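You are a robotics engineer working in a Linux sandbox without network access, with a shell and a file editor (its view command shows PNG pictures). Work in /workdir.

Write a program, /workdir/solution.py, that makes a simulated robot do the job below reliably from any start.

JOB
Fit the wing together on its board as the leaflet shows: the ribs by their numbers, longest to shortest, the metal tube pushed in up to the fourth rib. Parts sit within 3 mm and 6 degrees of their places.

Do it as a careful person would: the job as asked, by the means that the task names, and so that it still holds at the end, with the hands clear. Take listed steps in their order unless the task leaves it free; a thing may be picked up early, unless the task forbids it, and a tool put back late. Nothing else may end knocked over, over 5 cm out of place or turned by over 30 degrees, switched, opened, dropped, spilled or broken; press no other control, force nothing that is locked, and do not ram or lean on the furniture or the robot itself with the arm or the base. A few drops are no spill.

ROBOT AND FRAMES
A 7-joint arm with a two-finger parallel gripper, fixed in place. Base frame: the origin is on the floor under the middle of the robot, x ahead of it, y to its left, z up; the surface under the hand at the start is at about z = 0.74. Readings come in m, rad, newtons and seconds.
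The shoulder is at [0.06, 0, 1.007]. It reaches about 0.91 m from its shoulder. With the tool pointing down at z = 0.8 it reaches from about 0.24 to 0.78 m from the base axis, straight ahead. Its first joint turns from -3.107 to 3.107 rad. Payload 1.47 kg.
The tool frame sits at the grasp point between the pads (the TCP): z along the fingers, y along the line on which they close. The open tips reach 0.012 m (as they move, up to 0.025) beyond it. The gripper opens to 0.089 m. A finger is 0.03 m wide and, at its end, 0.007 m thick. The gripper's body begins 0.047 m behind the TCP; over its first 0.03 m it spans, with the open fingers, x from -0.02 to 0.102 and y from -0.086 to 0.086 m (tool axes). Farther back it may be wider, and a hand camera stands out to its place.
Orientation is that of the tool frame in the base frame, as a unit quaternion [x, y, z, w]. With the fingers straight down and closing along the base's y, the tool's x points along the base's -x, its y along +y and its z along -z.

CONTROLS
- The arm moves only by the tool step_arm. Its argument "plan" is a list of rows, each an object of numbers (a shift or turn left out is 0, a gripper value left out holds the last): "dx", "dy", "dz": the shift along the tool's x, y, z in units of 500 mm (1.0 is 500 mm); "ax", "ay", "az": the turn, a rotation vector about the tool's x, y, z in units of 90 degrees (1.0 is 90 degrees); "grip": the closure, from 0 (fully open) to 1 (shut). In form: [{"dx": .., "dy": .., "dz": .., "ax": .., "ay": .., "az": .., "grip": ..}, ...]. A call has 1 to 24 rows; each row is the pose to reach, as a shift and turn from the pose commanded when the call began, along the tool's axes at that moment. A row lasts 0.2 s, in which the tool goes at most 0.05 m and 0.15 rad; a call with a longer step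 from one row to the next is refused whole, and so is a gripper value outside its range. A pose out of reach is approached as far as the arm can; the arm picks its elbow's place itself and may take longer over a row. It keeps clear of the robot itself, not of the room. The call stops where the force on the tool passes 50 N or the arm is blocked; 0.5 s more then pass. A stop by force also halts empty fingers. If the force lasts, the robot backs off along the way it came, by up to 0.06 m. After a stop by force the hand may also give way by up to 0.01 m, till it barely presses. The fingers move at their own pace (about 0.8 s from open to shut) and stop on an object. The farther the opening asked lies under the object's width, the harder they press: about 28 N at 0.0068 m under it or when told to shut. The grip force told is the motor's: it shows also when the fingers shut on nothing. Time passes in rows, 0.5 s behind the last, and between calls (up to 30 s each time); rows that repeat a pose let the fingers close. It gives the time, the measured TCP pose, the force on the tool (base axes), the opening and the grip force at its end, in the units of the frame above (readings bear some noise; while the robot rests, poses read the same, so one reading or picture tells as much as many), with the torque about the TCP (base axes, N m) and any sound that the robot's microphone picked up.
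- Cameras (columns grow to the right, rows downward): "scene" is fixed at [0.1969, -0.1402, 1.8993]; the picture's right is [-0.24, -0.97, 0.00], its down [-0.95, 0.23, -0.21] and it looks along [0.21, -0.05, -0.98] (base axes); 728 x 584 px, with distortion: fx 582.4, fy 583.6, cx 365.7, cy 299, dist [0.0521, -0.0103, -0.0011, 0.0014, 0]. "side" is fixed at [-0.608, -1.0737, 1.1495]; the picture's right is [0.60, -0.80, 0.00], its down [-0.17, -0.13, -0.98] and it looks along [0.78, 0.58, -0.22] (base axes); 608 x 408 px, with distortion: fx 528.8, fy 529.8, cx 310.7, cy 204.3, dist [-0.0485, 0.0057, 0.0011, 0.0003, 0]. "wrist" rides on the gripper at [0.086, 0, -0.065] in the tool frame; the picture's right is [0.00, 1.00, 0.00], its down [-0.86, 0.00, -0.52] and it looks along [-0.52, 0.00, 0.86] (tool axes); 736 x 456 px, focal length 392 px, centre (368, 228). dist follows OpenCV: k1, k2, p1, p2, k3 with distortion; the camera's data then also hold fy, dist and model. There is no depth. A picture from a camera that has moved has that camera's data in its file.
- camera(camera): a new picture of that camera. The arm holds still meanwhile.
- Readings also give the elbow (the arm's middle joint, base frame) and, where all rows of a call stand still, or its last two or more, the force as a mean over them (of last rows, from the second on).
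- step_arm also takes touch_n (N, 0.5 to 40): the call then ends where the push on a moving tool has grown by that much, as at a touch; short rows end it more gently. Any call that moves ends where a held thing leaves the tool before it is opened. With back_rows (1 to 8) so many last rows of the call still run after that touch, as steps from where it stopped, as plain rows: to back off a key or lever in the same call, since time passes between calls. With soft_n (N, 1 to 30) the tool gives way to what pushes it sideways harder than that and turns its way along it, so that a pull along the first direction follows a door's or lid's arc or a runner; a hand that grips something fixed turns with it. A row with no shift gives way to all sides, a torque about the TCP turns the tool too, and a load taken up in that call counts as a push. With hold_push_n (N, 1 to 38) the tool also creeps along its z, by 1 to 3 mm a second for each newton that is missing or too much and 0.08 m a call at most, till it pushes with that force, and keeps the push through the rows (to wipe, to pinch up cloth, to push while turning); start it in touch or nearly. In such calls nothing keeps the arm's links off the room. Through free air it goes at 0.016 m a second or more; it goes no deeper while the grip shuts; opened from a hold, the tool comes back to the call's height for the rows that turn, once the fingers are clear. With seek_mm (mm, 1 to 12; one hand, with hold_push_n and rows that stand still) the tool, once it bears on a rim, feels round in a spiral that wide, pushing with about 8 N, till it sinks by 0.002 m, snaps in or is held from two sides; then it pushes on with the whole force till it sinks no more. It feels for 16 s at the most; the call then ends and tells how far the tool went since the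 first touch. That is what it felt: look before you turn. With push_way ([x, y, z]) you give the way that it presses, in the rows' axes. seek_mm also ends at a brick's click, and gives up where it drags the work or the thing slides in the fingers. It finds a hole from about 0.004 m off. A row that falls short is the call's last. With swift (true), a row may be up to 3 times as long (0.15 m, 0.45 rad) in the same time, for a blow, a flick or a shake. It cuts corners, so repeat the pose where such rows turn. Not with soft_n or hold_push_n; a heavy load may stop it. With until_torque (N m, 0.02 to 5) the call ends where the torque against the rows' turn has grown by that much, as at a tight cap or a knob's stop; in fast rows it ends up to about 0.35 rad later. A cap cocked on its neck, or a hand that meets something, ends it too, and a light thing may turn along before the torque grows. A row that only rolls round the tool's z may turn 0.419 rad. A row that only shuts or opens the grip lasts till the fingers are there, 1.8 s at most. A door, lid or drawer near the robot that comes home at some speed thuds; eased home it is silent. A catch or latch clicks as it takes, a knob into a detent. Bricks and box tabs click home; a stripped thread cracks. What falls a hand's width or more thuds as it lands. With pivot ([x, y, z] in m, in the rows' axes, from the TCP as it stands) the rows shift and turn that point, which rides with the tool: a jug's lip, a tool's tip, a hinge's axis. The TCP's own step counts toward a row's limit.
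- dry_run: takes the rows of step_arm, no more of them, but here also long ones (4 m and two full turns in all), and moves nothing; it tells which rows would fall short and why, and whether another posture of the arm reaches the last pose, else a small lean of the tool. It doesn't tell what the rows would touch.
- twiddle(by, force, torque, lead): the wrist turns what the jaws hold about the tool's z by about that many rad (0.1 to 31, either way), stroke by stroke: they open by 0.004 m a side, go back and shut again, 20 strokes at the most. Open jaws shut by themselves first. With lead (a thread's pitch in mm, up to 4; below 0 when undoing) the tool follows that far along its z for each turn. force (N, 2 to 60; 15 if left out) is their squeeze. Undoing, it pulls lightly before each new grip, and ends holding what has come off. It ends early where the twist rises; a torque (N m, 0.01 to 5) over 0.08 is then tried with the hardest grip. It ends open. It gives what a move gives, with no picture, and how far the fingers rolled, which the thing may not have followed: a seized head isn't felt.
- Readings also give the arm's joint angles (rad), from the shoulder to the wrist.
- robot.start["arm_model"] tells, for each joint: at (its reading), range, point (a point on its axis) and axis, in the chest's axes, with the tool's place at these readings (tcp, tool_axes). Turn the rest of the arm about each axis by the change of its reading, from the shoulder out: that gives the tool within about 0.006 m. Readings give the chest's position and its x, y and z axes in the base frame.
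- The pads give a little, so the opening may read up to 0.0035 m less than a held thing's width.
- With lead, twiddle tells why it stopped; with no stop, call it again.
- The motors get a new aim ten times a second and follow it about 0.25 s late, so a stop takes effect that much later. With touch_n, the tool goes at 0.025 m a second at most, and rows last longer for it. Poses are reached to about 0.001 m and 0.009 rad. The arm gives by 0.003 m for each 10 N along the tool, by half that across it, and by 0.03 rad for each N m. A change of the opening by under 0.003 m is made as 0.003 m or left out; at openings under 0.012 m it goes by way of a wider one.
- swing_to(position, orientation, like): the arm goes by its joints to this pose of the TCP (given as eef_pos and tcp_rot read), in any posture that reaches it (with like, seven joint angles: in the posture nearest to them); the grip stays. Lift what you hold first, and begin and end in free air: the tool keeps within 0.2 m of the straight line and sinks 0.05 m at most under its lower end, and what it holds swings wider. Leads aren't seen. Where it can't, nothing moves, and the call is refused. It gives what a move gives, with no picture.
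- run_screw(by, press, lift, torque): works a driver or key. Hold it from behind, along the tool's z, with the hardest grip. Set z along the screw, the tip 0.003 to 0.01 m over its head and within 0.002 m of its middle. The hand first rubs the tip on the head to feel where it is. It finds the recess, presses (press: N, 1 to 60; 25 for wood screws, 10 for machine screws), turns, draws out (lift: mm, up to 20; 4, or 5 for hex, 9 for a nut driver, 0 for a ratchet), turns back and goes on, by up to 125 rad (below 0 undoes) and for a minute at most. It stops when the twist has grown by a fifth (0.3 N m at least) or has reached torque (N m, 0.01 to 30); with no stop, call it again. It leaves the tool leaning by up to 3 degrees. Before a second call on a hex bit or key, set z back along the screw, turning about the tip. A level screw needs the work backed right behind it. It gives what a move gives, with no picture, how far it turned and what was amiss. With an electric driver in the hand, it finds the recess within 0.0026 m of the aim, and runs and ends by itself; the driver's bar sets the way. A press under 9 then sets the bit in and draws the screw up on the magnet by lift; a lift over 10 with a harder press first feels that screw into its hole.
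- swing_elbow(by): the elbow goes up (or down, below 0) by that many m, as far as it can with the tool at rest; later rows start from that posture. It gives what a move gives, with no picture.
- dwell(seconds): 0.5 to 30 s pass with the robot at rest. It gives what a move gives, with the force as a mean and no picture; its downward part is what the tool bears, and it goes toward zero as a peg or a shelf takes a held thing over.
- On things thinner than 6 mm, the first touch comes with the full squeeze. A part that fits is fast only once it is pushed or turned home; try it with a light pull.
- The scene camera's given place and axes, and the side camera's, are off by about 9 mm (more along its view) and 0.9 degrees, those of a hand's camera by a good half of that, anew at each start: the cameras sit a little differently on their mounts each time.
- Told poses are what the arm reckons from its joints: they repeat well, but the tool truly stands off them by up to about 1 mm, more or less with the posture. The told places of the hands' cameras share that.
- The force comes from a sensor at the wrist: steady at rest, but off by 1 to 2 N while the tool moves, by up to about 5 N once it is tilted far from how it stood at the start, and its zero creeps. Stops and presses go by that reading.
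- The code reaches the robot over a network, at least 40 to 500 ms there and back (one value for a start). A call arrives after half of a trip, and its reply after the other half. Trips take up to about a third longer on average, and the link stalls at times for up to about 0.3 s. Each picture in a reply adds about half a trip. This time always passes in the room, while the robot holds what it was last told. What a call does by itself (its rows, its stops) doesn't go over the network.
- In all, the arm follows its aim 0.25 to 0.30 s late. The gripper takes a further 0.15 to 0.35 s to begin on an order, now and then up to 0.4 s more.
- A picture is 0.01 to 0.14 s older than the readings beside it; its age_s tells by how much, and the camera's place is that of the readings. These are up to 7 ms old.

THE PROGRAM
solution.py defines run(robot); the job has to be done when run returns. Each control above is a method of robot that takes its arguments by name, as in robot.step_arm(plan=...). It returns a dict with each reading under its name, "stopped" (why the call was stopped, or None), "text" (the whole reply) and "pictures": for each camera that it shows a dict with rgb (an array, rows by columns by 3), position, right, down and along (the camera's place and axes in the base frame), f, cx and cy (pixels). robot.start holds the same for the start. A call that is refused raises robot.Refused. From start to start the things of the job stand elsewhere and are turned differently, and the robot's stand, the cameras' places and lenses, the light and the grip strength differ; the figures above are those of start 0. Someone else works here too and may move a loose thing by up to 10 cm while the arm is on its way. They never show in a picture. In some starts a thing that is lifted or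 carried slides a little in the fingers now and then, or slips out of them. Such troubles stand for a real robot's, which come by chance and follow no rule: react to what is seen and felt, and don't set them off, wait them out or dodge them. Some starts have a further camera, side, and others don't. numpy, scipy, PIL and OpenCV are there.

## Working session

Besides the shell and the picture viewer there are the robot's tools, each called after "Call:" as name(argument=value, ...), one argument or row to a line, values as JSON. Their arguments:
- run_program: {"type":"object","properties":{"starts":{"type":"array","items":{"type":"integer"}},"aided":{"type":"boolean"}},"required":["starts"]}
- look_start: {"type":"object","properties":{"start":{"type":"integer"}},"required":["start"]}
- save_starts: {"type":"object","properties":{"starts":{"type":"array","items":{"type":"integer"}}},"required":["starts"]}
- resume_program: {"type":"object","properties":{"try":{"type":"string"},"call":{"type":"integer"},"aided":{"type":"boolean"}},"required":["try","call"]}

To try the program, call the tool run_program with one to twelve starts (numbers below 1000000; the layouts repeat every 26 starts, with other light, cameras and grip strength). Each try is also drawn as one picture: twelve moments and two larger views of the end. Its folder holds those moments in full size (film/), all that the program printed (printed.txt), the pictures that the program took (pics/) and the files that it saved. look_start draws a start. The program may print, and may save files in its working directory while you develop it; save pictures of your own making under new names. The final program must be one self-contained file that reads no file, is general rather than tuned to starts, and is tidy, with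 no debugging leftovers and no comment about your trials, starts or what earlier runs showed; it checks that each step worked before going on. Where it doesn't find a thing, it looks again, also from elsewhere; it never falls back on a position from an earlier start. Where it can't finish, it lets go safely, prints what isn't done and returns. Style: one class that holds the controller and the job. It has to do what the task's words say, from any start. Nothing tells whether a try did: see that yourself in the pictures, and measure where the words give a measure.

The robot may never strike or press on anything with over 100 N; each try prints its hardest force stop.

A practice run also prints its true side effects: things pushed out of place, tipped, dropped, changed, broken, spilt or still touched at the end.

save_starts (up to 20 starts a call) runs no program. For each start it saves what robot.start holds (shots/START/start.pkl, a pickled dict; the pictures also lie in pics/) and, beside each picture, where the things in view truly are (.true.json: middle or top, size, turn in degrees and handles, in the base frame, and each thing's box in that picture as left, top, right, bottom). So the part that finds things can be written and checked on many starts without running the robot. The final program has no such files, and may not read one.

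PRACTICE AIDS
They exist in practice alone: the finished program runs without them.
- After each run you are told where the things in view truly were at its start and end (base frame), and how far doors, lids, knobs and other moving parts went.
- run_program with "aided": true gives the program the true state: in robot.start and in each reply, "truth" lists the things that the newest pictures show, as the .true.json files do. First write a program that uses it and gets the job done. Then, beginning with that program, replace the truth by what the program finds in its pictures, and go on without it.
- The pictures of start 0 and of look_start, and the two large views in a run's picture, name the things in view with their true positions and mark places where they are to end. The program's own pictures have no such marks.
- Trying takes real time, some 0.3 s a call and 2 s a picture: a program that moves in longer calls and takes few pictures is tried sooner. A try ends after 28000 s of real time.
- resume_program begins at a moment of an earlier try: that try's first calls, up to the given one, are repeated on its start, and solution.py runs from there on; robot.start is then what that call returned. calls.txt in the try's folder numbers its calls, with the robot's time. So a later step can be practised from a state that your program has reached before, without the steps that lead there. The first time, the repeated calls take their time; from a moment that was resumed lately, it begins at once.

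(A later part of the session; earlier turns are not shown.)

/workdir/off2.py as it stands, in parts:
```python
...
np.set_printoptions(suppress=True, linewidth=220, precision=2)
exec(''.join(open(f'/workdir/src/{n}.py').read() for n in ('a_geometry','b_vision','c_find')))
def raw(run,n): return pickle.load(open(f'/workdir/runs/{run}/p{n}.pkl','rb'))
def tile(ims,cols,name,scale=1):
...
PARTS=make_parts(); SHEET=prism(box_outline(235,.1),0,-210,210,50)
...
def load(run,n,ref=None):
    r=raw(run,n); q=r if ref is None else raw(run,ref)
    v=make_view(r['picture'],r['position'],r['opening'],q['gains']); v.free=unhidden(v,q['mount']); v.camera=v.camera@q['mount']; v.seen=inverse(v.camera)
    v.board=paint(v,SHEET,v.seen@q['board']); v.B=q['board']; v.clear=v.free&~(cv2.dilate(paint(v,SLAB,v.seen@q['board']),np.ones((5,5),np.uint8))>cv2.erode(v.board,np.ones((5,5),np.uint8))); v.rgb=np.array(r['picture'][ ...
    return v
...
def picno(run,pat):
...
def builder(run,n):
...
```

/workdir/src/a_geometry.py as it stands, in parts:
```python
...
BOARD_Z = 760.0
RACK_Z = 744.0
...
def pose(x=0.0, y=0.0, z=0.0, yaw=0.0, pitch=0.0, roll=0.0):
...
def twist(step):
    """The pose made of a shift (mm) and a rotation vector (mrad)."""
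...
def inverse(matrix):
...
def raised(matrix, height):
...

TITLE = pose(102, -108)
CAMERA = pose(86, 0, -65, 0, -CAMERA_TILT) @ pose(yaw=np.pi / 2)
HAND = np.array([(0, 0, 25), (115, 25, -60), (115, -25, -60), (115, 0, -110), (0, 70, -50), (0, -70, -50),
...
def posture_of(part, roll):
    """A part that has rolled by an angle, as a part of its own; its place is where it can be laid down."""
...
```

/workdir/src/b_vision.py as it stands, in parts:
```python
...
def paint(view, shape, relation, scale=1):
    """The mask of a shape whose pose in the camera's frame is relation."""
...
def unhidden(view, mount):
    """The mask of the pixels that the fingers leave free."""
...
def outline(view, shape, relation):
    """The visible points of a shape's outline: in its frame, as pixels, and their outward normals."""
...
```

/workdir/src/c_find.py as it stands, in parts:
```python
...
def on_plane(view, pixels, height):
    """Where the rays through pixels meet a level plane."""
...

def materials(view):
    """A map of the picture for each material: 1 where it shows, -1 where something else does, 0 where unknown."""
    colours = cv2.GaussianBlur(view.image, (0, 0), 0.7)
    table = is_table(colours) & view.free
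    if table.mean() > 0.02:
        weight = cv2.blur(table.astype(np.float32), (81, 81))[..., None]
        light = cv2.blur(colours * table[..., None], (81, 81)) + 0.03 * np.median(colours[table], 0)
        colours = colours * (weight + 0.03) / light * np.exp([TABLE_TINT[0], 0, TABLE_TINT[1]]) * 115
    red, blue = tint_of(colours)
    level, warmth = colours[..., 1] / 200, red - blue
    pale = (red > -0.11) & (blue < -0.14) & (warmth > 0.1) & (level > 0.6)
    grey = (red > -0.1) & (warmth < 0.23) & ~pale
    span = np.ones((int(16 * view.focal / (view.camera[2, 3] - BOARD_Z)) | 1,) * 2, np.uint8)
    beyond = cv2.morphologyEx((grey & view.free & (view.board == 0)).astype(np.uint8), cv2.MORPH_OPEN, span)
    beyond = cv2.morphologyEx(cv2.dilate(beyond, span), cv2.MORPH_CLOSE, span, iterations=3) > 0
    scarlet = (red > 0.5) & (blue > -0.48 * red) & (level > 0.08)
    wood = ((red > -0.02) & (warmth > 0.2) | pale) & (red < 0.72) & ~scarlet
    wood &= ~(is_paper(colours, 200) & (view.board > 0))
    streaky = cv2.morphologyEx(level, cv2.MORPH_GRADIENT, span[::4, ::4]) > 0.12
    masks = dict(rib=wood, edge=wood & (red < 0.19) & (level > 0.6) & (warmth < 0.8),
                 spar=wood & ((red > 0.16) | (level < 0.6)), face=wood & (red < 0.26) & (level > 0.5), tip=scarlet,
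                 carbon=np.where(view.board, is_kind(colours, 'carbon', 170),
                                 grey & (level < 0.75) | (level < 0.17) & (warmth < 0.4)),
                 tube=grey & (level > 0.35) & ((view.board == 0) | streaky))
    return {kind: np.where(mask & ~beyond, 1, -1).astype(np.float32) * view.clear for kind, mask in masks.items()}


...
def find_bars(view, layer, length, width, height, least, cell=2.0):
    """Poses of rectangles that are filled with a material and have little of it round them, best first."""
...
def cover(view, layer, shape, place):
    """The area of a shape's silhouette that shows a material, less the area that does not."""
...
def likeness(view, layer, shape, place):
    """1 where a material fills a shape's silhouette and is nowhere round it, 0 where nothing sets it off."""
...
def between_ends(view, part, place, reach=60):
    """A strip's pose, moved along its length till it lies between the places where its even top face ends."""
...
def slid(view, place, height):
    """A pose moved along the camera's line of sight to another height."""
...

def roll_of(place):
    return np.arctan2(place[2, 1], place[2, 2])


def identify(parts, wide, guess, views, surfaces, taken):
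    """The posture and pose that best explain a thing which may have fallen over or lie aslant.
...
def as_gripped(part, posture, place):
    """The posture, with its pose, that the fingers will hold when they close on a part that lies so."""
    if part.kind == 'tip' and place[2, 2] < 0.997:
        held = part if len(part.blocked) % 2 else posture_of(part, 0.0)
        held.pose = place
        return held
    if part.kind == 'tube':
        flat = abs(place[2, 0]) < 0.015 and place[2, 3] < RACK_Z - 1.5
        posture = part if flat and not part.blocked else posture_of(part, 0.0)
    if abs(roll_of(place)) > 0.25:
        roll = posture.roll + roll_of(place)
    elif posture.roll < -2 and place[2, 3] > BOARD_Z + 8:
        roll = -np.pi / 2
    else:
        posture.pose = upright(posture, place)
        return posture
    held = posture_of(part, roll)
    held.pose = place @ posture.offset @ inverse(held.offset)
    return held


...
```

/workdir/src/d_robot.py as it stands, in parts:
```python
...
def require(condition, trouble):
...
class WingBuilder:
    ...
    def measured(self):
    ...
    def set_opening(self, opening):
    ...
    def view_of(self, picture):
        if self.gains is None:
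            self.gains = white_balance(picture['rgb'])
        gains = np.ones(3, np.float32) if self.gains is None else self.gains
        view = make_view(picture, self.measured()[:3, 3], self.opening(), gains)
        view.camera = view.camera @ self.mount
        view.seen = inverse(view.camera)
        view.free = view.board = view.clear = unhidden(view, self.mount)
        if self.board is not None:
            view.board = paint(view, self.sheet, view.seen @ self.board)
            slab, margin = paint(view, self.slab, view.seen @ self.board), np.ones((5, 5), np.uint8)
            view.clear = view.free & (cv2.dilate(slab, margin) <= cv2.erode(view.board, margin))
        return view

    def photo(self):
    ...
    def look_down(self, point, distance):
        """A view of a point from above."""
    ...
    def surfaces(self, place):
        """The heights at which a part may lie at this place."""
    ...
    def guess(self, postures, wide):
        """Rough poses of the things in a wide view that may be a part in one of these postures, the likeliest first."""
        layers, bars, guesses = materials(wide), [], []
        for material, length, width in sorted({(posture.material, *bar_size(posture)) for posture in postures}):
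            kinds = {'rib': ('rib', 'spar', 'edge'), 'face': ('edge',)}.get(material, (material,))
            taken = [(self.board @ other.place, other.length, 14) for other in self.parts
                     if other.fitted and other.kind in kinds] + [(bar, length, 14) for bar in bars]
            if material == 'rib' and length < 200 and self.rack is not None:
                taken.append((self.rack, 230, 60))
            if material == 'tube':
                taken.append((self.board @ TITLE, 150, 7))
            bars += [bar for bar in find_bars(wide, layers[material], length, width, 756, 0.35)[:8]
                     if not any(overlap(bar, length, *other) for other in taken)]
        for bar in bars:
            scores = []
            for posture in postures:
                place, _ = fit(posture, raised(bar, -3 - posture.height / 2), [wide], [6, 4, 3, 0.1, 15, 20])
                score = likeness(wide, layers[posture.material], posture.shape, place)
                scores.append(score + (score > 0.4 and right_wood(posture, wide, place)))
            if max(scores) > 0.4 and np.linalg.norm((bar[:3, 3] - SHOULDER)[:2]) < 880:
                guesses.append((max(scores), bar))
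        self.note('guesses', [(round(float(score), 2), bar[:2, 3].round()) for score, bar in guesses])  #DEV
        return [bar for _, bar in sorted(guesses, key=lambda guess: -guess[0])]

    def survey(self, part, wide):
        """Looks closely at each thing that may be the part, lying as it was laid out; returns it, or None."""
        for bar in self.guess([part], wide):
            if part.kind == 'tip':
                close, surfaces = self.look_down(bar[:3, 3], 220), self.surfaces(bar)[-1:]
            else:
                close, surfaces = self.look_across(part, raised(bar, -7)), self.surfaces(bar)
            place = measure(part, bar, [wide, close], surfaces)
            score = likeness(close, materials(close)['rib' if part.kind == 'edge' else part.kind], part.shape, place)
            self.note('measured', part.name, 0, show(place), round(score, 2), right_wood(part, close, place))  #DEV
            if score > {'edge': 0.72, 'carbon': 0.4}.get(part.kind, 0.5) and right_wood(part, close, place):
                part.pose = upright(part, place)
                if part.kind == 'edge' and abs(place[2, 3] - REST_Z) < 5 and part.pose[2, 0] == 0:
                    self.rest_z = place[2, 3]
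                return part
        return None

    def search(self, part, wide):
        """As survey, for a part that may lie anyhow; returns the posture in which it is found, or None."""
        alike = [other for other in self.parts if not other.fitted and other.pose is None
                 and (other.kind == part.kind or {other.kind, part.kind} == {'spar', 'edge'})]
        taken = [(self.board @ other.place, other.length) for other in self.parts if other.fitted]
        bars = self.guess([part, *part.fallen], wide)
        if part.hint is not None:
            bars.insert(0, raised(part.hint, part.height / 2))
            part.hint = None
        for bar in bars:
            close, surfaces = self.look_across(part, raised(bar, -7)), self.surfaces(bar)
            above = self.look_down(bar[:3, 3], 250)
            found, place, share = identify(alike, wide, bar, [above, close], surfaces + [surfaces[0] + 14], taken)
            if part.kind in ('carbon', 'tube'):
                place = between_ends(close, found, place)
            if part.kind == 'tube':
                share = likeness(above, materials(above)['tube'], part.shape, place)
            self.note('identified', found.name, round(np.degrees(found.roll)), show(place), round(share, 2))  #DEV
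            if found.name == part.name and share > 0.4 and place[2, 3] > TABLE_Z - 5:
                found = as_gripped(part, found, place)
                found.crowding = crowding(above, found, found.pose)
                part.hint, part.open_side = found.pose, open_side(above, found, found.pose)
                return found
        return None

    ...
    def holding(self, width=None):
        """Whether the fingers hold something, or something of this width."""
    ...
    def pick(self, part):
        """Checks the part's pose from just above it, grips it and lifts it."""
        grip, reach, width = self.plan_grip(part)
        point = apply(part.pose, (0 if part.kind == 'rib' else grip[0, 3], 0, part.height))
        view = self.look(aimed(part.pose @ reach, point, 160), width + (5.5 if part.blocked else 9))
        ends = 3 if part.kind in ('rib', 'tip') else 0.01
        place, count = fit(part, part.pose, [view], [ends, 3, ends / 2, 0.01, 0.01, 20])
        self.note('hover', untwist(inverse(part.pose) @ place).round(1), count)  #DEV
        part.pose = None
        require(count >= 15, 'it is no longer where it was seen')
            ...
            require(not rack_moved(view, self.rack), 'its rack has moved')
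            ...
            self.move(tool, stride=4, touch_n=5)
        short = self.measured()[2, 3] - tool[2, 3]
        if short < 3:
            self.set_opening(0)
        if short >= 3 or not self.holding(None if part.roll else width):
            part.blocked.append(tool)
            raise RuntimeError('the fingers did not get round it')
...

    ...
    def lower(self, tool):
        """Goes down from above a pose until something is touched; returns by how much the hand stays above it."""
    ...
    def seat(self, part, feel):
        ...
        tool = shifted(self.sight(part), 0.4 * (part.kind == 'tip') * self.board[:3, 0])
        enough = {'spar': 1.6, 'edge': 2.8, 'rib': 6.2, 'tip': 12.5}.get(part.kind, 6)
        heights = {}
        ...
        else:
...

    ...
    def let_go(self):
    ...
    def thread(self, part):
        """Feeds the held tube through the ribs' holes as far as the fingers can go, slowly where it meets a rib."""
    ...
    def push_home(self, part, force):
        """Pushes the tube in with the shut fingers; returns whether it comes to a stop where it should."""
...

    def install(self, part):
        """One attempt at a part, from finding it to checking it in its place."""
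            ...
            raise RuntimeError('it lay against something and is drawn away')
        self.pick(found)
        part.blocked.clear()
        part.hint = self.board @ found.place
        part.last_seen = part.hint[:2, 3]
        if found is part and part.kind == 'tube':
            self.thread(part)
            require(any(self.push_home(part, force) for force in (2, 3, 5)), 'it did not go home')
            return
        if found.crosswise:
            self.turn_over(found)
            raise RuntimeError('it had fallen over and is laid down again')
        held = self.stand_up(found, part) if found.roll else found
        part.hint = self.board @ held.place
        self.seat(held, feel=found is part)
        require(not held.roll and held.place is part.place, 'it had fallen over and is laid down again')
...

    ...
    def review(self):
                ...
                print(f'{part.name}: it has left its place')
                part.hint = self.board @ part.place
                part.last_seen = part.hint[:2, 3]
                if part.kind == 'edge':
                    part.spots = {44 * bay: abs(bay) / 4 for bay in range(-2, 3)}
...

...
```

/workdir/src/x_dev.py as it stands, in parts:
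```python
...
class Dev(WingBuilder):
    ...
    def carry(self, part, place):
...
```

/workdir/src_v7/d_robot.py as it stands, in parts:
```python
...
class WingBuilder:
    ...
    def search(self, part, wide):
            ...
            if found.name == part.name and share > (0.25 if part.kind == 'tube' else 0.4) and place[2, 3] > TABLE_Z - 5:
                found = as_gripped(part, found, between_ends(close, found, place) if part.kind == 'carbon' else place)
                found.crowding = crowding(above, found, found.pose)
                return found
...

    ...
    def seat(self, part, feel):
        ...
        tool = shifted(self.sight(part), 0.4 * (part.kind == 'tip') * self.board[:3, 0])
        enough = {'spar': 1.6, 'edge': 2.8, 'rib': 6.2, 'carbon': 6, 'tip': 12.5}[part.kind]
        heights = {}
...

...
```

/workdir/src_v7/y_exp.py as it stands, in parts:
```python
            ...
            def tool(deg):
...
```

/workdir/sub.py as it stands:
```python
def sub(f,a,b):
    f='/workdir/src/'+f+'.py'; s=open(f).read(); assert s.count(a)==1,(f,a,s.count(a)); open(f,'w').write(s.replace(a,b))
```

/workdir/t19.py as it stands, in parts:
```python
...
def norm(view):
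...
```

View /workdir/v/a.png

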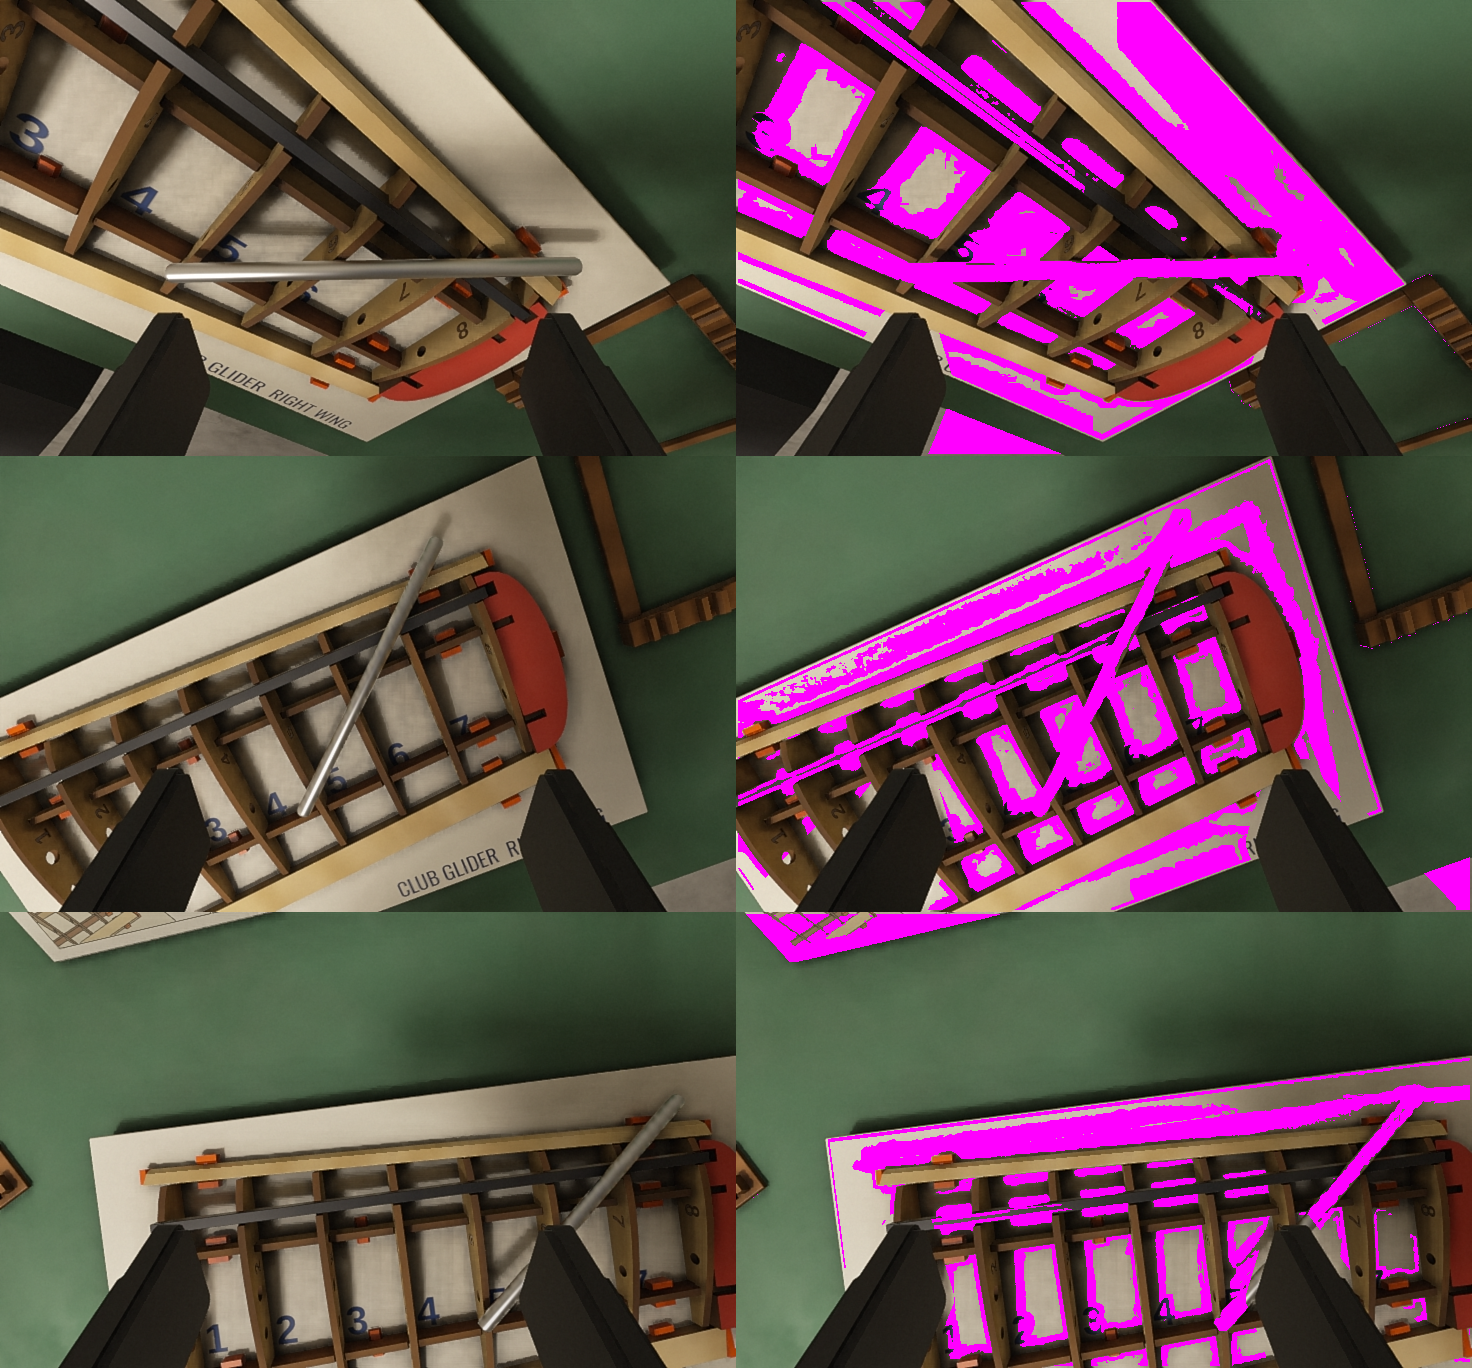

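```bash
cd /workdir && python - <<'E'
from sub import sub
sub('c_find',"""                 tube=grey & (level > 0.35) & ((view.board == 0) | streaky))
    return {kind: np.where(mask & ~beyond, 1, -1).astype(np.float32) * view.clear for kind, mask in masks.items()}
""","""                 tube=grey & (level > np.where(view.board, 0.2, 0.35)))
    layers = {kind: np.where(mask & ~beyond, 1, -1).astype(np.float32) * view.clear for kind, mask in masks.items()}
    layers['tube'] *= np.where((layers['tube'] < 0) | (view.board == 0), 1, 0.2 + 4 * view.wing).astype(np.float32)
    return layers
""")
sub('c_find',"""    streaky = cv2.morphologyEx(level, cv2.MORPH_GRADIENT, span[::4, ::4]) > 0.12
""","")
sub('c_find','''def roll_of(place):''','''def settle(part, place, views):
    """The pose near a guess at which a part's silhouette covers most of its material; it needs no sharp outline."""
    layers = [materials(view)[part.material] for view in views]

    def score(option):
        return sum(cover(view, layer, part.shape, option) for view, layer in zip(views, layers))

    place = max((slid(views[0], place, height) for height in range(740, 795, 4)), key=score)
    for size in (6, 6, 3, 3, 3, 1.5, 1.5, 1):
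        for axis in ((2, 0, 0, 0, 0, 0), (0, 1, 0, 0, 0, 0), (0, 0, 1, 0, 0, 0), (0, 0, 0, 0, 15, 0), (0, 0, 0, 0, 0, 10)):
            place = max((place @ twist(np.multiply(axis, step)) for step in (0, size, -size)), key=score)
    return place


def roll_of(place):''')
sub('d_robot','''        view.free = view.board = view.clear = unhidden(view, self.mount)
''','''        view.free = view.board = view.clear = unhidden(view, self.mount)
        view.wing = np.zeros_like(view.free)
''')
sub('d_robot','''            view.clear = view.free & (cv2.dilate(slab, margin) <= cv2.erode(view.board, margin))
''','''            view.clear = view.free & (cv2.dilate(slab, margin) <= cv2.erode(view.board, margin))
            view.wing = wing_mask(view, self.parts, self.board)
''')
sub('c_find','''def materials(view):''','''def wing_mask(view, parts, board):
    """The pixels that are sure to show the wood of fitted parts, unless something lies on them."""
    masks = {True: np.zeros(view.free.shape, np.uint8), False: np.zeros(view.free.shape, np.uint8)}
    for part in parts:
        if part.fitted:
            masks[part.kind != 'carbon'] |= paint(view, part.body, view.seen @ board @ part.place)
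    margin = np.ones((3, 3), np.uint8)
    return cv2.erode(masks[True], margin) > cv2.dilate(masks[False], margin, iterations=2)


def materials(view):''')
sub('d_robot','''            if material == 'tube':
                taken.append((self.board @ TITLE, 150, 7))
''','')
sub('a_geometry','''TITLE = pose(102, -108)
''','')
s=open('off2.py').read()
s=s.replace("v.rgb=np.array(r['picture']['rgb']); v.raw=r;","v.rgb=np.array(r['picture']['rgb']); v.raw=r; [setattr(p,'fitted',f) for p,(_,_,f) in zip(PARTS,r['parts'])]; v.wing=wing_mask(v,PARTS,q['board']);")
open('off2.py','w').write(s)
E
cat > t50.py <<'E'
from off2 import *
ims=[]
cases=[('030_start1',90,0),('030_start46',92,0),('031_start64',109,110),('031_start64',114,115),('031_start64',120,0)]
for s in (52,53,55,56,60,65,66):
    run=f'031_start{s}'; ns=picno(run,'identified tube'); g=picno(run,'guesses')
    for n in ns[:2]:
        cases.append((run,max(x for x in g if x<n),n-1))
for run,w,c in cases:
    wide=load(run,w); d,p=builder(run,w)
    L=materials(wide)['tube']
    bars=d.guess([p],wide); allb=find_bars(wide,L,170,6,756,0.35)
    print(run,w,[b[:2,3].round() for b in allb],'->',[b[:2,3].round() for b in bars],end=' ')
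    if c and allb:
        close,above=load(run,c),load(run,c+1)
        mid=on_plane(above,above.centre[None],756)[0]
        bar=min(allb,key=lambda b:np.linalg.norm(b[:3,3]-mid)); t=time.time()
        place=settle(p,bar,[wide,above,close])
        print(place[:3,3].round(1),np.degrees(Rotation.from_matrix(place[:3,:3]).as_euler('ZYX')).round(1),[round(likeness(v,materials(v)['tube'],p.shape,place),2) for v in (wide,above,close)],round(time.time()-t,1),end='')
        if place[2,3]>760 and len(ims)<6:
            for v in (above,close):
                im=v.rgb.copy()
                for q in outline(v,p.shape,v.seen@place)[1]: cv2.circle(im,tuple(np.round(q).astype(int).tolist()),1,(255,0,0),-1)
                ims.append(im)
    print(flush=True)
tile(ims,2,'a',0.8)
E
python t50.py
```

```text
030_start1 90 [array([498., -71.]), array([ 234., -172.])] -> [array([498., -71.]), array([ 234., -172.])] 
030_start46 92 [array([491., 259.]), array([512., 593.])] -> [array([491., 259.]), array([512., 593.])] 
031_start64 109 [array([ 459., -171.])] -> [array([ 459., -171.])] [ 466.  -174.7  782.5] [131.   -2.6   0. ] [0.49, 0.61, 1.07] 1.0
031_start64 114 [array([ 458., -174.])] -> [array([ 458., -174.])] [ 463.4 -174.4  781.5] [132.   -1.3   0. ] [0.46, 0.62, 1.07] 0.7
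031_start64 120 [] -> [] 
031_start52 91 [array([ 443., -541.])] -> [array([ 443., -541.])] [ 440.3 -541.2  752.6] [178.6   1.7   0. ] [0.87, 0.82, 0.78] 1.0
031_start52 100 [array([ 579., -150.]), array([ 342., -167.]), array([ 457., -168.]), array([ 388., -169.])] -> [array([ 342., -167.]), array([ 579., -150.]), array([ 388., -169.]), array([ 457., -168.])] [ 578.3 -149.8  743. ] [90.  -0.9  0. ] [0.75, 0.81, 0.66] 1.0
031_start53 86 [array([ 505., -346.])] -> [array([ 505., -346.])] [ 502.  -342.9  755.5] [158.1   0.    0. ] [0.73, 0.83, 0.74] 0.7
031_start53 95 [array([574.,  -1.])] -> [array([574.,  -1.])] [574.2   0.5 737. ] [90.  0.  0.] [0.81, 0.77, 0.72] 0.9
031_start55 86 [array([523., 311.]), array([406., 711.])] -> [array([406., 711.]), array([523., 311.])] [408.7 729.4 727.8] [129.6  -8.2  -0.1] [0.66, 0.13, 0.26] 1.1
031_start55 86 [array([523., 311.]), array([406., 711.])] -> [array([406., 711.]), array([523., 311.])] [505.7 311.8 779. ] [ 8.4  0.9 -0. ] [0.5, 0.51, 0.78] 1.0
031_start56 88 [array([726., 148.])] -> [array([726., 148.])] [726.8 147.3 752. ] [44.6  0.4  0. ] [0.86, 0.79, 0.73] 1.0
031_start56 97 [array([515., 443.])] -> [array([515., 443.])] [514.6 442.5 738. ] [135.   0.   0.] [0.8, 0.8, 0.72] 1.0
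031_start60 81 [array([549., 191.])] -> [array([549., 191.])] [552.9 190.3 741. ] [41.   1.3  0. ] [0.64, 0.74, 0.69] 0.8
031_start60 85 [array([335., 244.]), array([551., 190.]), array([390., 193.]), array([306., 261.]), array([363., 248.]), array([400., 207.]), array([268., 265.]), array([324., 196.]), array([329., 321.]), array([263., 211.])] -> [array([551., 190.])] [551.2 189.9 739.5] [40.4  0.9 -0. ] [0.67, 0.72, 0.66] 0.7
031_start65 90 [array([654., 165.])] -> [array([654., 165.])] [656.2 164.6 740. ] [24.   1.3  0. ] [0.6, 0.7, 0.65] 0.7
031_start65 94 [array([658., 164.])] -> [array([658., 164.])] [654.  162.7 740. ] [24.1 -1.3  0. ] [0.69, 0.7, 0.38] 1.0
031_start66 90 [array([458.,  33.]), array([521., -76.])] -> [array([458.,  33.])] [478.7  12.5 782.2] [129.4  -2.6   0. ] [0.52, 0.6, 0.94] 0.8
031_start66 95 [array([576.,  51.]), array([339.,  46.])] -> [array([339.,  46.]), array([576.,  51.])] [576.2  49.3 739.5] [90.  0.  0.] [0.78, 0.86, 0.69] 1.1
```

View /workdir/v/a.png

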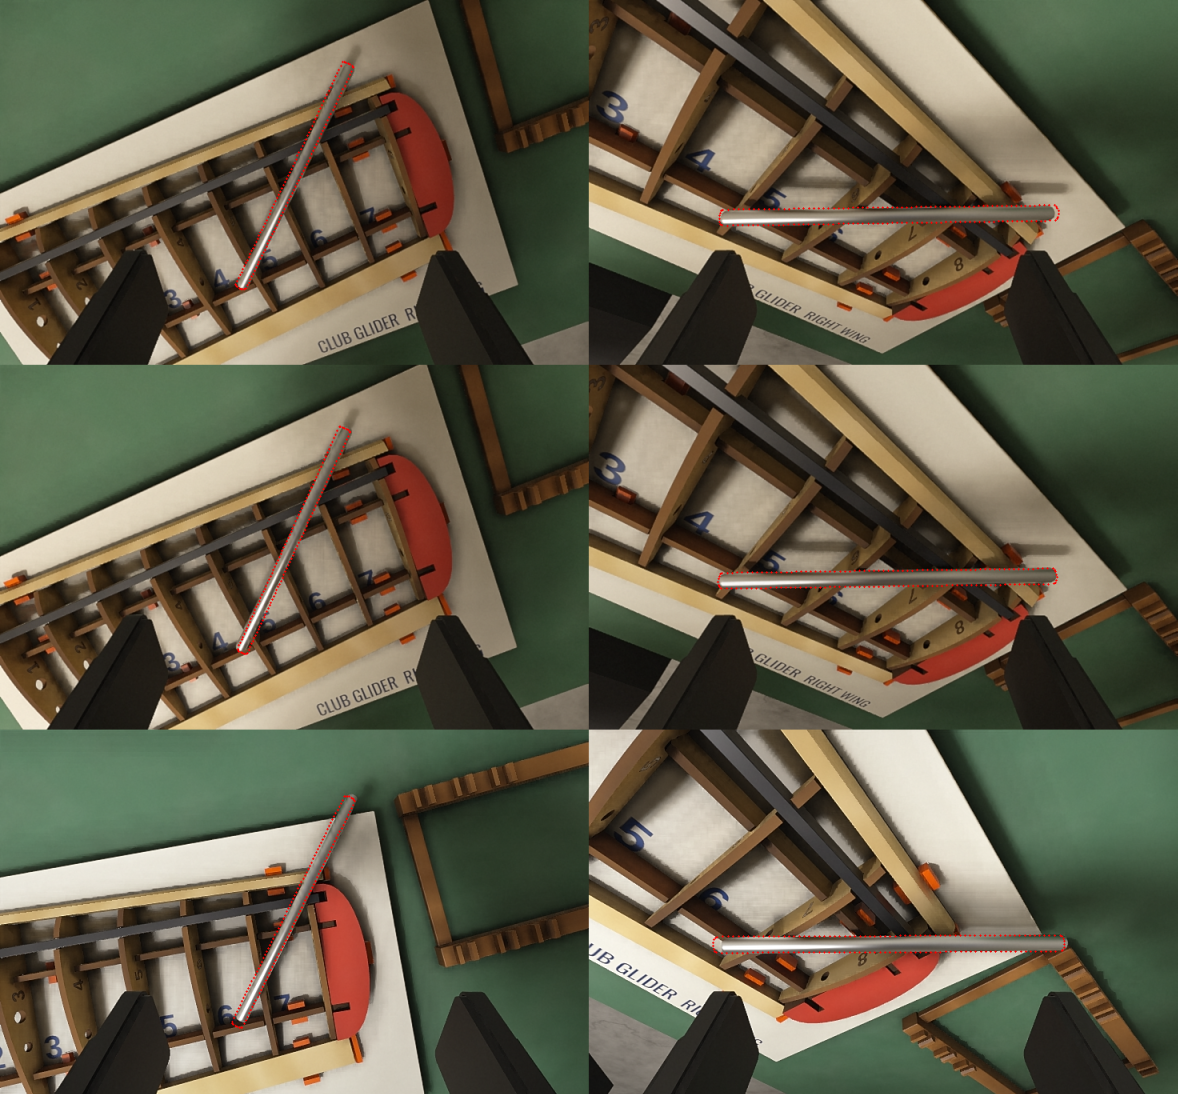

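```bash
cd /workdir && python - <<'E'
from sub import sub
sub('d_robot','''            found, place, share = identify(alike, wide, bar, [above, close], surfaces + [surfaces[0] + 14], taken)
            if part.kind in ('carbon', 'tube'):
                place = between_ends(close, found, place)
            if part.kind == 'tube':
                share = likeness(above, materials(above)['tube'], part.shape, place)
''','''            if part.kind == 'tube':
                found, place = posture_of(part, 0.0), settle(part, bar, [wide, above, close])
                share = np.mean([likeness(view, materials(view)['tube'], part.shape, place) for view in (above, close)])
            else:
                found, place, share = identify(alike, wide, bar, [above, close], surfaces + [surfaces[0] + 14], taken)
''')
sub('d_robot','''                found = as_gripped(part, found, place)
''','''                found = as_gripped(part, found, between_ends(close, found, place) if part.kind == 'carbon' else place)
''')
sub('c_find','''    if part.kind == 'tube':
        flat = abs(place[2, 0]) < 0.015 and place[2, 3] < RACK_Z - 1.5
        posture = part if flat and not part.blocked else posture_of(part, 0.0)
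''','')
sub('d_robot','''        for bar in self.guess([part], wide):
            if part.kind == 'tip':''','''        for bar in self.guess([part], wide):
            if self.surfaces(bar) == [BOARD_Z] and part.kind == 'tube':
                continue
            if part.kind == 'tip':''')
sub('d_robot','''        short = self.measured()[2, 3] - tool[2, 3]
        if short < 3:
            self.set_opening(0)
        if short >= 3 or not self.holding(None if part.roll else width):
''','''        down = self.measured()[2, 3] - tool[2, 3] < (7 if part.place[2, 3] < 0 else 3)
        if down:
            self.set_opening(0)
        if not down or not self.holding(None if part.roll else width):
''')
sub('d_robot','''        self.pick(found)
        part.blocked.clear()
        part.hint = self.board @ found.place
        part.last_seen = part.hint[:2, 3]
        if found is part and part.kind == 'tube':
            self.thread(part)
            require(any(self.push_home(part, force) for force in (2, 3, 5)), 'it did not go home')
            return
        if found.crosswise:
''','''        self.pick(found)
        part.blocked.clear()
        if part.kind == 'tube':
            return self.insert(part, found)
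        if found.crosswise:
            self.expect(part, found)
''')
sub('d_robot','''        part.hint = self.board @ held.place
''','''        self.expect(part, held)
''')
sub('d_robot','''    def install(self, part):''','''    def expect(self, part, posture):
        """Notes where to look first for a part that is about to be let go of in this posture."""
        part.hint = self.board @ posture.place
        part.last_seen = part.hint[:2, 3]

    def insert(self, part, found):
        """Threads the held tube and pushes it home; one that lay astray is first laid flat and taken anew."""
        if found is not part:
            self.expect(part, found)
            self.carry(found, raised(part.hint, 24))
            self.lower(raised(part.hint, -3) @ inverse(self.held))
            self.let_go()
            require(self.survey(part, self.look_down(part.hint[:3, 3], 430)), 'it has rolled away')
            self.pick(part)
        self.expect(part, part)
        self.thread(part)
        require(any(self.push_home(part, force) for force in (2, 3, 5)), 'it did not go home')

    def install(self, part):''')
sub('d_robot','''                part.hint = self.board @ part.place
                part.last_seen = part.hint[:2, 3]
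                if part.kind == 'edge':''','''                self.expect(part, part)
                if part.kind == 'edge':''')
sub('d_robot',"""'rib': 6.2, 'tip': 12.5}.get(part.kind, 6)""","""'rib': 6.2, 'carbon': 6, 'tip': 12.5}[part.kind]""")
E
for s in 54 63; do echo "== $s"; t=$(grep 'DROPPED' runs/031_start$s/log.txt | tail -1 | sed 's/\[\([0-9]*\)\].*/\1/'); python lg.py 031_start$s $t 3000 2>/dev/null | grep -v "guesses \[\]" | grep -v '=====\| board \|lowered' | cut -c1-130 | head -$((s==54?62:24)); done
```

```text
== 54
[611] DROPPED rib 7 0.89 p62
[611] TROUBLE rib 7 dropped on purpose p62
[620] guesses [(1.86, ([378., 382.])), (1.81, ([609., 249.]))] p63
[640] identified rib 7 90 [385.5 375.1 776. ] ypr[50. 0.9 -25.2] 0.95 p65
[640] grip 3.74 [-2. 0.2 24. ] ypr[0. 0. 180.] [383.6 374.5 795.4] ypr[50. 0.9 180. ] 20.8 p65
[648] hover [0.5 0. 0.5 -0. -0. 0.3] 173 p66
[663] in hand [0.63 0.16 0. 0. 0. -0.3 ] 26 p67
[670] TROUBLE rib 7 it had fallen over and is laid down again p67
[678] guesses [(1.71, ([463., 317.])), (1.82, ([610., 248.]))] p68
[697] identified rib 7 90 [454.4 304.3 773.1] ypr[47.8 -1.9 0.5] 0.75 p70
[697] grip 2.79 [-2. 0.2 24. ] ypr[0. 0. 180.] [452.4 302.4 797. ] ypr[47.8 -1.9 180. ] 21.1 p70
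[705] hover [0.4 -0.2 0.8 -0. -0. 0.4] 168 p71
[708] TROUBLE rib 7 the fingers did not get round it p71
[717] guesses [(1.71, ([462., 317.])), (1.82, ([610., 250.]))] p72
[735] identified rib 7 50 [450.8 308.2 768.3] ypr[47.9 -2. 38. ] 0.71 p74
[735] grip 6.89 [-18.6 0.6 27.6] ypr[0. -20.1 180. ] [441. 290.5 799.6] ypr[47.9 -22. 180. ] 20.4 p74
[743] hover [0. -0.5 0.9 0. -0. -1.4] 173 p75
[746] TROUBLE rib 7 the fingers did not get round it p75
[756] guesses [(1.74, ([462., 318.])), (1.82, ([612., 248.]))] p76
[774] identified rib 7 50 [451.2 307.7 768.9] ypr[47.9 -2.6 33.9] 0.64 p78
[774] grip 7.84 [17.8 0. 26.1] ypr[0. -9.7 180. ] [465.7 316.7 799.7] ypr[47.9 -12.3 180. ] 21.8 p78
[782] hover [0.5 -0.2 0.7 0. 0. -1.6] 175 p79
[785] TROUBLE rib 7 the fingers did not get round it p79
[794] guesses [(1.72, ([463., 318.])), (1.81, ([612., 247.]))] p80
[812] identified rib 7 50 [451.5 307.5 769. ] ypr[47.9 -2.6 33.5] 0.67 p82
[812] grip 8.2 [-2. 0.2 24. ] ypr[0. 0. 180.] [452.6 302.1 796.7] ypr[47.9 -2.6 180. ] 21.4 p82
[820] hover [0.9 0.2 1. 0. 0. -1.5] 170 p83
[823] TROUBLE rib 7 the fingers did not get round it p83
[833] guesses [(1.7, ([464., 318.])), (1.81, ([610., 249.])), (1.4, ([763., 200.]))] p84
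[851] identified rib 7 90 [455.1 303.8 776.1] ypr[47.6 -2.3 -13.5] 0.63 p86
[851] grip 8.15 [38. 0. 24.] ypr[0. 0. 180.] [479.7 331.4 801.5] ypr[47.6 -2.3 180. ] 21.6 p86
[860] hover [0.5 -0. -1.9 -0. -0. 3.5] 171 p87
[863] TROUBLE rib 7 the fingers did not get round it p87
[872] guesses [(1.72, ([463., 317.])), (1.81, ([610., 250.]))] p88
[890] identified rib 7 50 [450.9 308.2 768.3] ypr[47.8 -2. 38.1] 0.7 p90
[890] grip 8.5 [62. 1.8 24. ] ypr[0. 0. 180.] [494.4 351.1 798.7] ypr[47.8 -2. 180. ] 18.1 p90
[899] hover [0.4 -0.3 0.9 -0. 0. -2.3] 167 p91
[908] in hand [0.51 0.01 0. 0. 0. -1.12] 29 p92
[914] TROUBLE rib 7 it had fallen over and is laid down again p92
[924] guesses [(1.86, ([488., 262.])), (1.51, ([438., 293.])), (1.83, ([612., 248.]))] p93
[942] identified rib 7 50 [457.3 303.6 766.5] ypr[46.1 -2.3 -17.8] 0.5 p95
[942] grip 0.08 [-2. 0.1 24. ] ypr[0. 0. 180.] [453.4 303.5 788.2] ypr[46.1 -2.3 180. ] 14.6 p95
[951] hover [0.3 -0. 0.2 -0. 0. 1.7] 161 p96
[960] in hand [0. 0. 0. 0. 0. 0.] 0 p97
[969] TROUBLE rib 7 it had fallen over and is laid down again p97
[978] guesses [(1.65, ([494., 288.])), (1.79, ([611., 249.]))] p98
[996] identified rib 7 0 [459.6 300.5 766.4] ypr[45.3 -1.1 0. ] 0.7 p100
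[996] grip 0.0 [0. 0. 31.6] ypr[0. 0. 180.] [459.2 300. 798. ] ypr[45.3 -1.1 180. ] 4.0 p100
[1004] hover [1.1 -0. 0.4 0. -0. 0.6] 112 p101
[1014] in hand [-0.26 0.1 -0. -0. -0. -0.39] 34 p102
[1028] inspected rib 7 [-0. -0.3 -0.3 -0. -8.5 -0.4] 111 0.9 p103
[1028] grip 0.0 [0. 0. 31.6] ypr[0. 0. 180.] [103.7 655.2 775.6] ypr[63.1 0. -180. ] 4.0 p103
[1038] hover [0.4 0.1 0.3 -0. 0. 0.2] 45 p104
[1052] in hand [-0.06 0.02 0. -0. 0. 0.19] 33 p105
[1084] inspected rib 8 [0. -0.1 -5.1 0. -7.6 0.3] 4 5.6 p106
[1090] inspected rib 8 [0. -0.1 -4.3 0. -10.2 0.3] 5 4.9 p107
[1090] TROUBLE rib 8 it does not sit in its place p107
[1099] guesses [(1.54, ([496., 301.])), (1.76, ([608., 246.])), (1.44, ([673., 119.]))] p108
[1117] identified rib 8 0 [489. 278.9 777.8] ypr[45.5 -1.3 -0.1] 0.35 p110
[1136] identified rib 8 0 [607.5 239.9 729.4] ypr[-139.6 16.6 -0.7] 0.28 p112
[1154] identified rib 8 50 [484.1 280.3 769.3] ypr[71.1 -1.3 45.4] 0.39 p114
[1170] identified rib 8 0 [648.7 133.5 732.5] ypr[136.1 10.6 0.2] 0.37 p116
== 63
[484] DROPPED rib 4 0.61 p55
[484] TROUBLE rib 4 dropped on purpose p55
[492] guesses [(1.49, ([425., -281.]))] p56
[512] identified rib 4 0 [423.3 -285.6 733.5] ypr[179.5 8.5 0.1] 0.31 p58
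[579] guesses [(1.55, ([425., -283.]))] p67
[595] identified rib 4 0 [446.4 -290.2 781.6] ypr[-0.3 -0.4 0. ] 0.33 p69
[663] guesses [(1.66, ([417., -484.])), (1.72, ([420., -292.])), (1.47, ([483., -350.])), (1.48, ([361., -348.]))] p77
[677] identified rib 4 0 [431.9 -285.3 723.2] ypr[179.1 7.8 -0.2] 0.35 p79
[693] identified rib 4 0 [414.6 -484.9 733.5] ypr[-0.9 8.4 -0.2] 0.35 p81
[710] identified rib 4 0 [362.3 -382.5 744.4] ypr[-90.7 4.6 0.1] 0.36 p83
[727] identified rib 4 0 [487.2 -351.4 742. ] ypr[-90.8 -1.5 0.5] 0.39 p85
[735] guesses [(1.47, ([413., -481.])), (1.63, ([417., -289.])), (1.44, ([479., -349.])), (1.41, ([357., -347.]))] p86
[750] identified rib 4 0 [414.6 -285.2 723.7] ypr[-0.8 6.1 0.1] 0.33 p88
[766] identified rib 4 0 [420.4 -484.8 733.9] ypr[179.4 7.4 -0.1] 0.34 p90
[782] identified rib 4 0 [487. -351.4 741.8] ypr[-90.9 -1.9 0.5] 0.39 p92
[798] identified rib 4 0 [350.7 -374.9 729.9] ypr[-91. 9.1 -0.3] 0.36 p94
[807] guesses [(1.71, ([416., -280.])), (1.47, ([358., -338.]))] p95
[823] identified rib 4 0 [416.5 -292.3 734.4] ypr[179.1 6.3 -0. ] 0.33 p97
[841] identified rib 4 0 [350.9 -367.7 730.6] ypr[-91.1 10.2 -0.3] 0.34 p99
[851] guesses [(1.84, ([423., -488.])), (1.49, ([485., -427.]))] p100
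[866] identified rib 4 0 [420.3 -485.1 733.4] ypr[179.2 8.9 -0.1] 0.35 p102
[883] identified rib 4 0 [486.5 -387.8 741.3] ypr[-90.8 -1.3 0.2] 0.33 p104
[883] TROUBLE rib 4 it is nowhere to be seen p104
[895] guesses [(1.5, ([422., -274.]))] p105
```

```bash
cd /workdir && python -c "
from off2 import *
ims=[]
for run,n in [('031_start54',70),('031_start54',71),('031_start54',91),('031_start54',95),('031_start54',96),('031_start54',100),('031_start54',106),('031_start63',56),('031_start63',59)]:
    im=np.array(raw(run,n)['picture']['rgb']).copy(); cv2.putText(im,run[9:]+'/'+str(n),(10,30),0,1,(255,0,0),2); ims.append(im)
tile(ims,3,'a',0.8)"; python lg.py 031_start54 705 709 v; python lg.py 031_start54 909 915 v;  python lg.py 031_start54 960 970 v
```

```text
[705] hover [0.4 -0.2 0.8 -0. -0. 0.4] 168 p71
 ~706.6 at [452.1 301.8 825.7] h48 e[0.1 -0.2 -0.1 1.7 2.5 -1.4] F[0.0, 0.4, -0.6] o30.0 g0.0
 ~708.3 at [452.7 302.5 797.7] h48 e[0.4 0.1 -22.8 0.1 6.2 -1.4] F[0.0, 0.6, 0.0] o30.0 g0.0 {5} STOP 4: touch's line, as far along as the tool got
[708] TROUBLE rib 7 the fingers did not get round it p71
 ~909.6 at [502.4 345.5 814.4] h45 e[0.2 0.5 -0.4 2.4 4.5 -0.2] F[-1.0, 0.6, 0.1] o18.0 g28.3
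 ~911.1 at [502.4 345.5 794.4] h45 e[0.6 0.5 -20.3 2.4 4.5 -0.2] F[-1.2, 0.7, 0.5] o18.0 g27.6 {5} STOP 4: touch's line, as far along as the tool got
[911] lowered [0.6 0.5 -17.3 2.4 4.5 -0.2] p92
 ~912.8 at [502.4 345.5 814.4] h45 e[-0.3 -0.3 -0.3 2.4 4.5 -0.2] F[-1.0, 0.6, -0.7] o25.9 g0.2
 ~914.4 at [502.4 345.5 859.4] h45 e[-0.1 0.3 -0.2 2.4 4.5 -0.2] F[-1.0, 0.7, -0.3] o25.9 g0.0
[914] TROUBLE rib 7 it had fallen over and is laid down again p92
[960] board [0.02 0.06 0.08 -0.04 0.04 0.06] 209 p97
[960] in hand [0. 0. 0. 0. 0. 0.] 0 p97
 ~961.9 at [458.7 299.2 813.9] h45 e[0.1 -0.2 0. -2.3 2.7 -2.1] F[-0.8, 0.8, -0.4] o4.1 g26.0
 ~965.5 at [458.7 299.2 793.9] h45 e[1.2 -0.1 -2. -2. 7.1 -2.1] F[-1.3, 0.6, 2.4] o4.1 g25.1 {5}
[966] lowered [1.2 -0.1 1. -2. 7.1 -2.1] p97
 ~967.0 at [458.7 299.2 793.9] h45 e[0.1 0.1 0.2 -0.8 -1. -2.1] F[-0.9, 0.7, -0.3] o12.0 g0.1
 ~968.6 at [458.7 299.2 838.9] h45 e[0.2 0.1 -0.5 0.3 1.6 -2.1] F[-0.7, 0.7, -0.4] o12.0 g0.0
[969] TROUBLE rib 7 it had fallen over and is laid down again p97
 ~970.0 at [458.7 299.2 838.9] h45 e[0.1 0.1 -0.2 -0.8 -1. -2.1] F[-0.8, 0.9, -0.8] o19.9 g0.1
```

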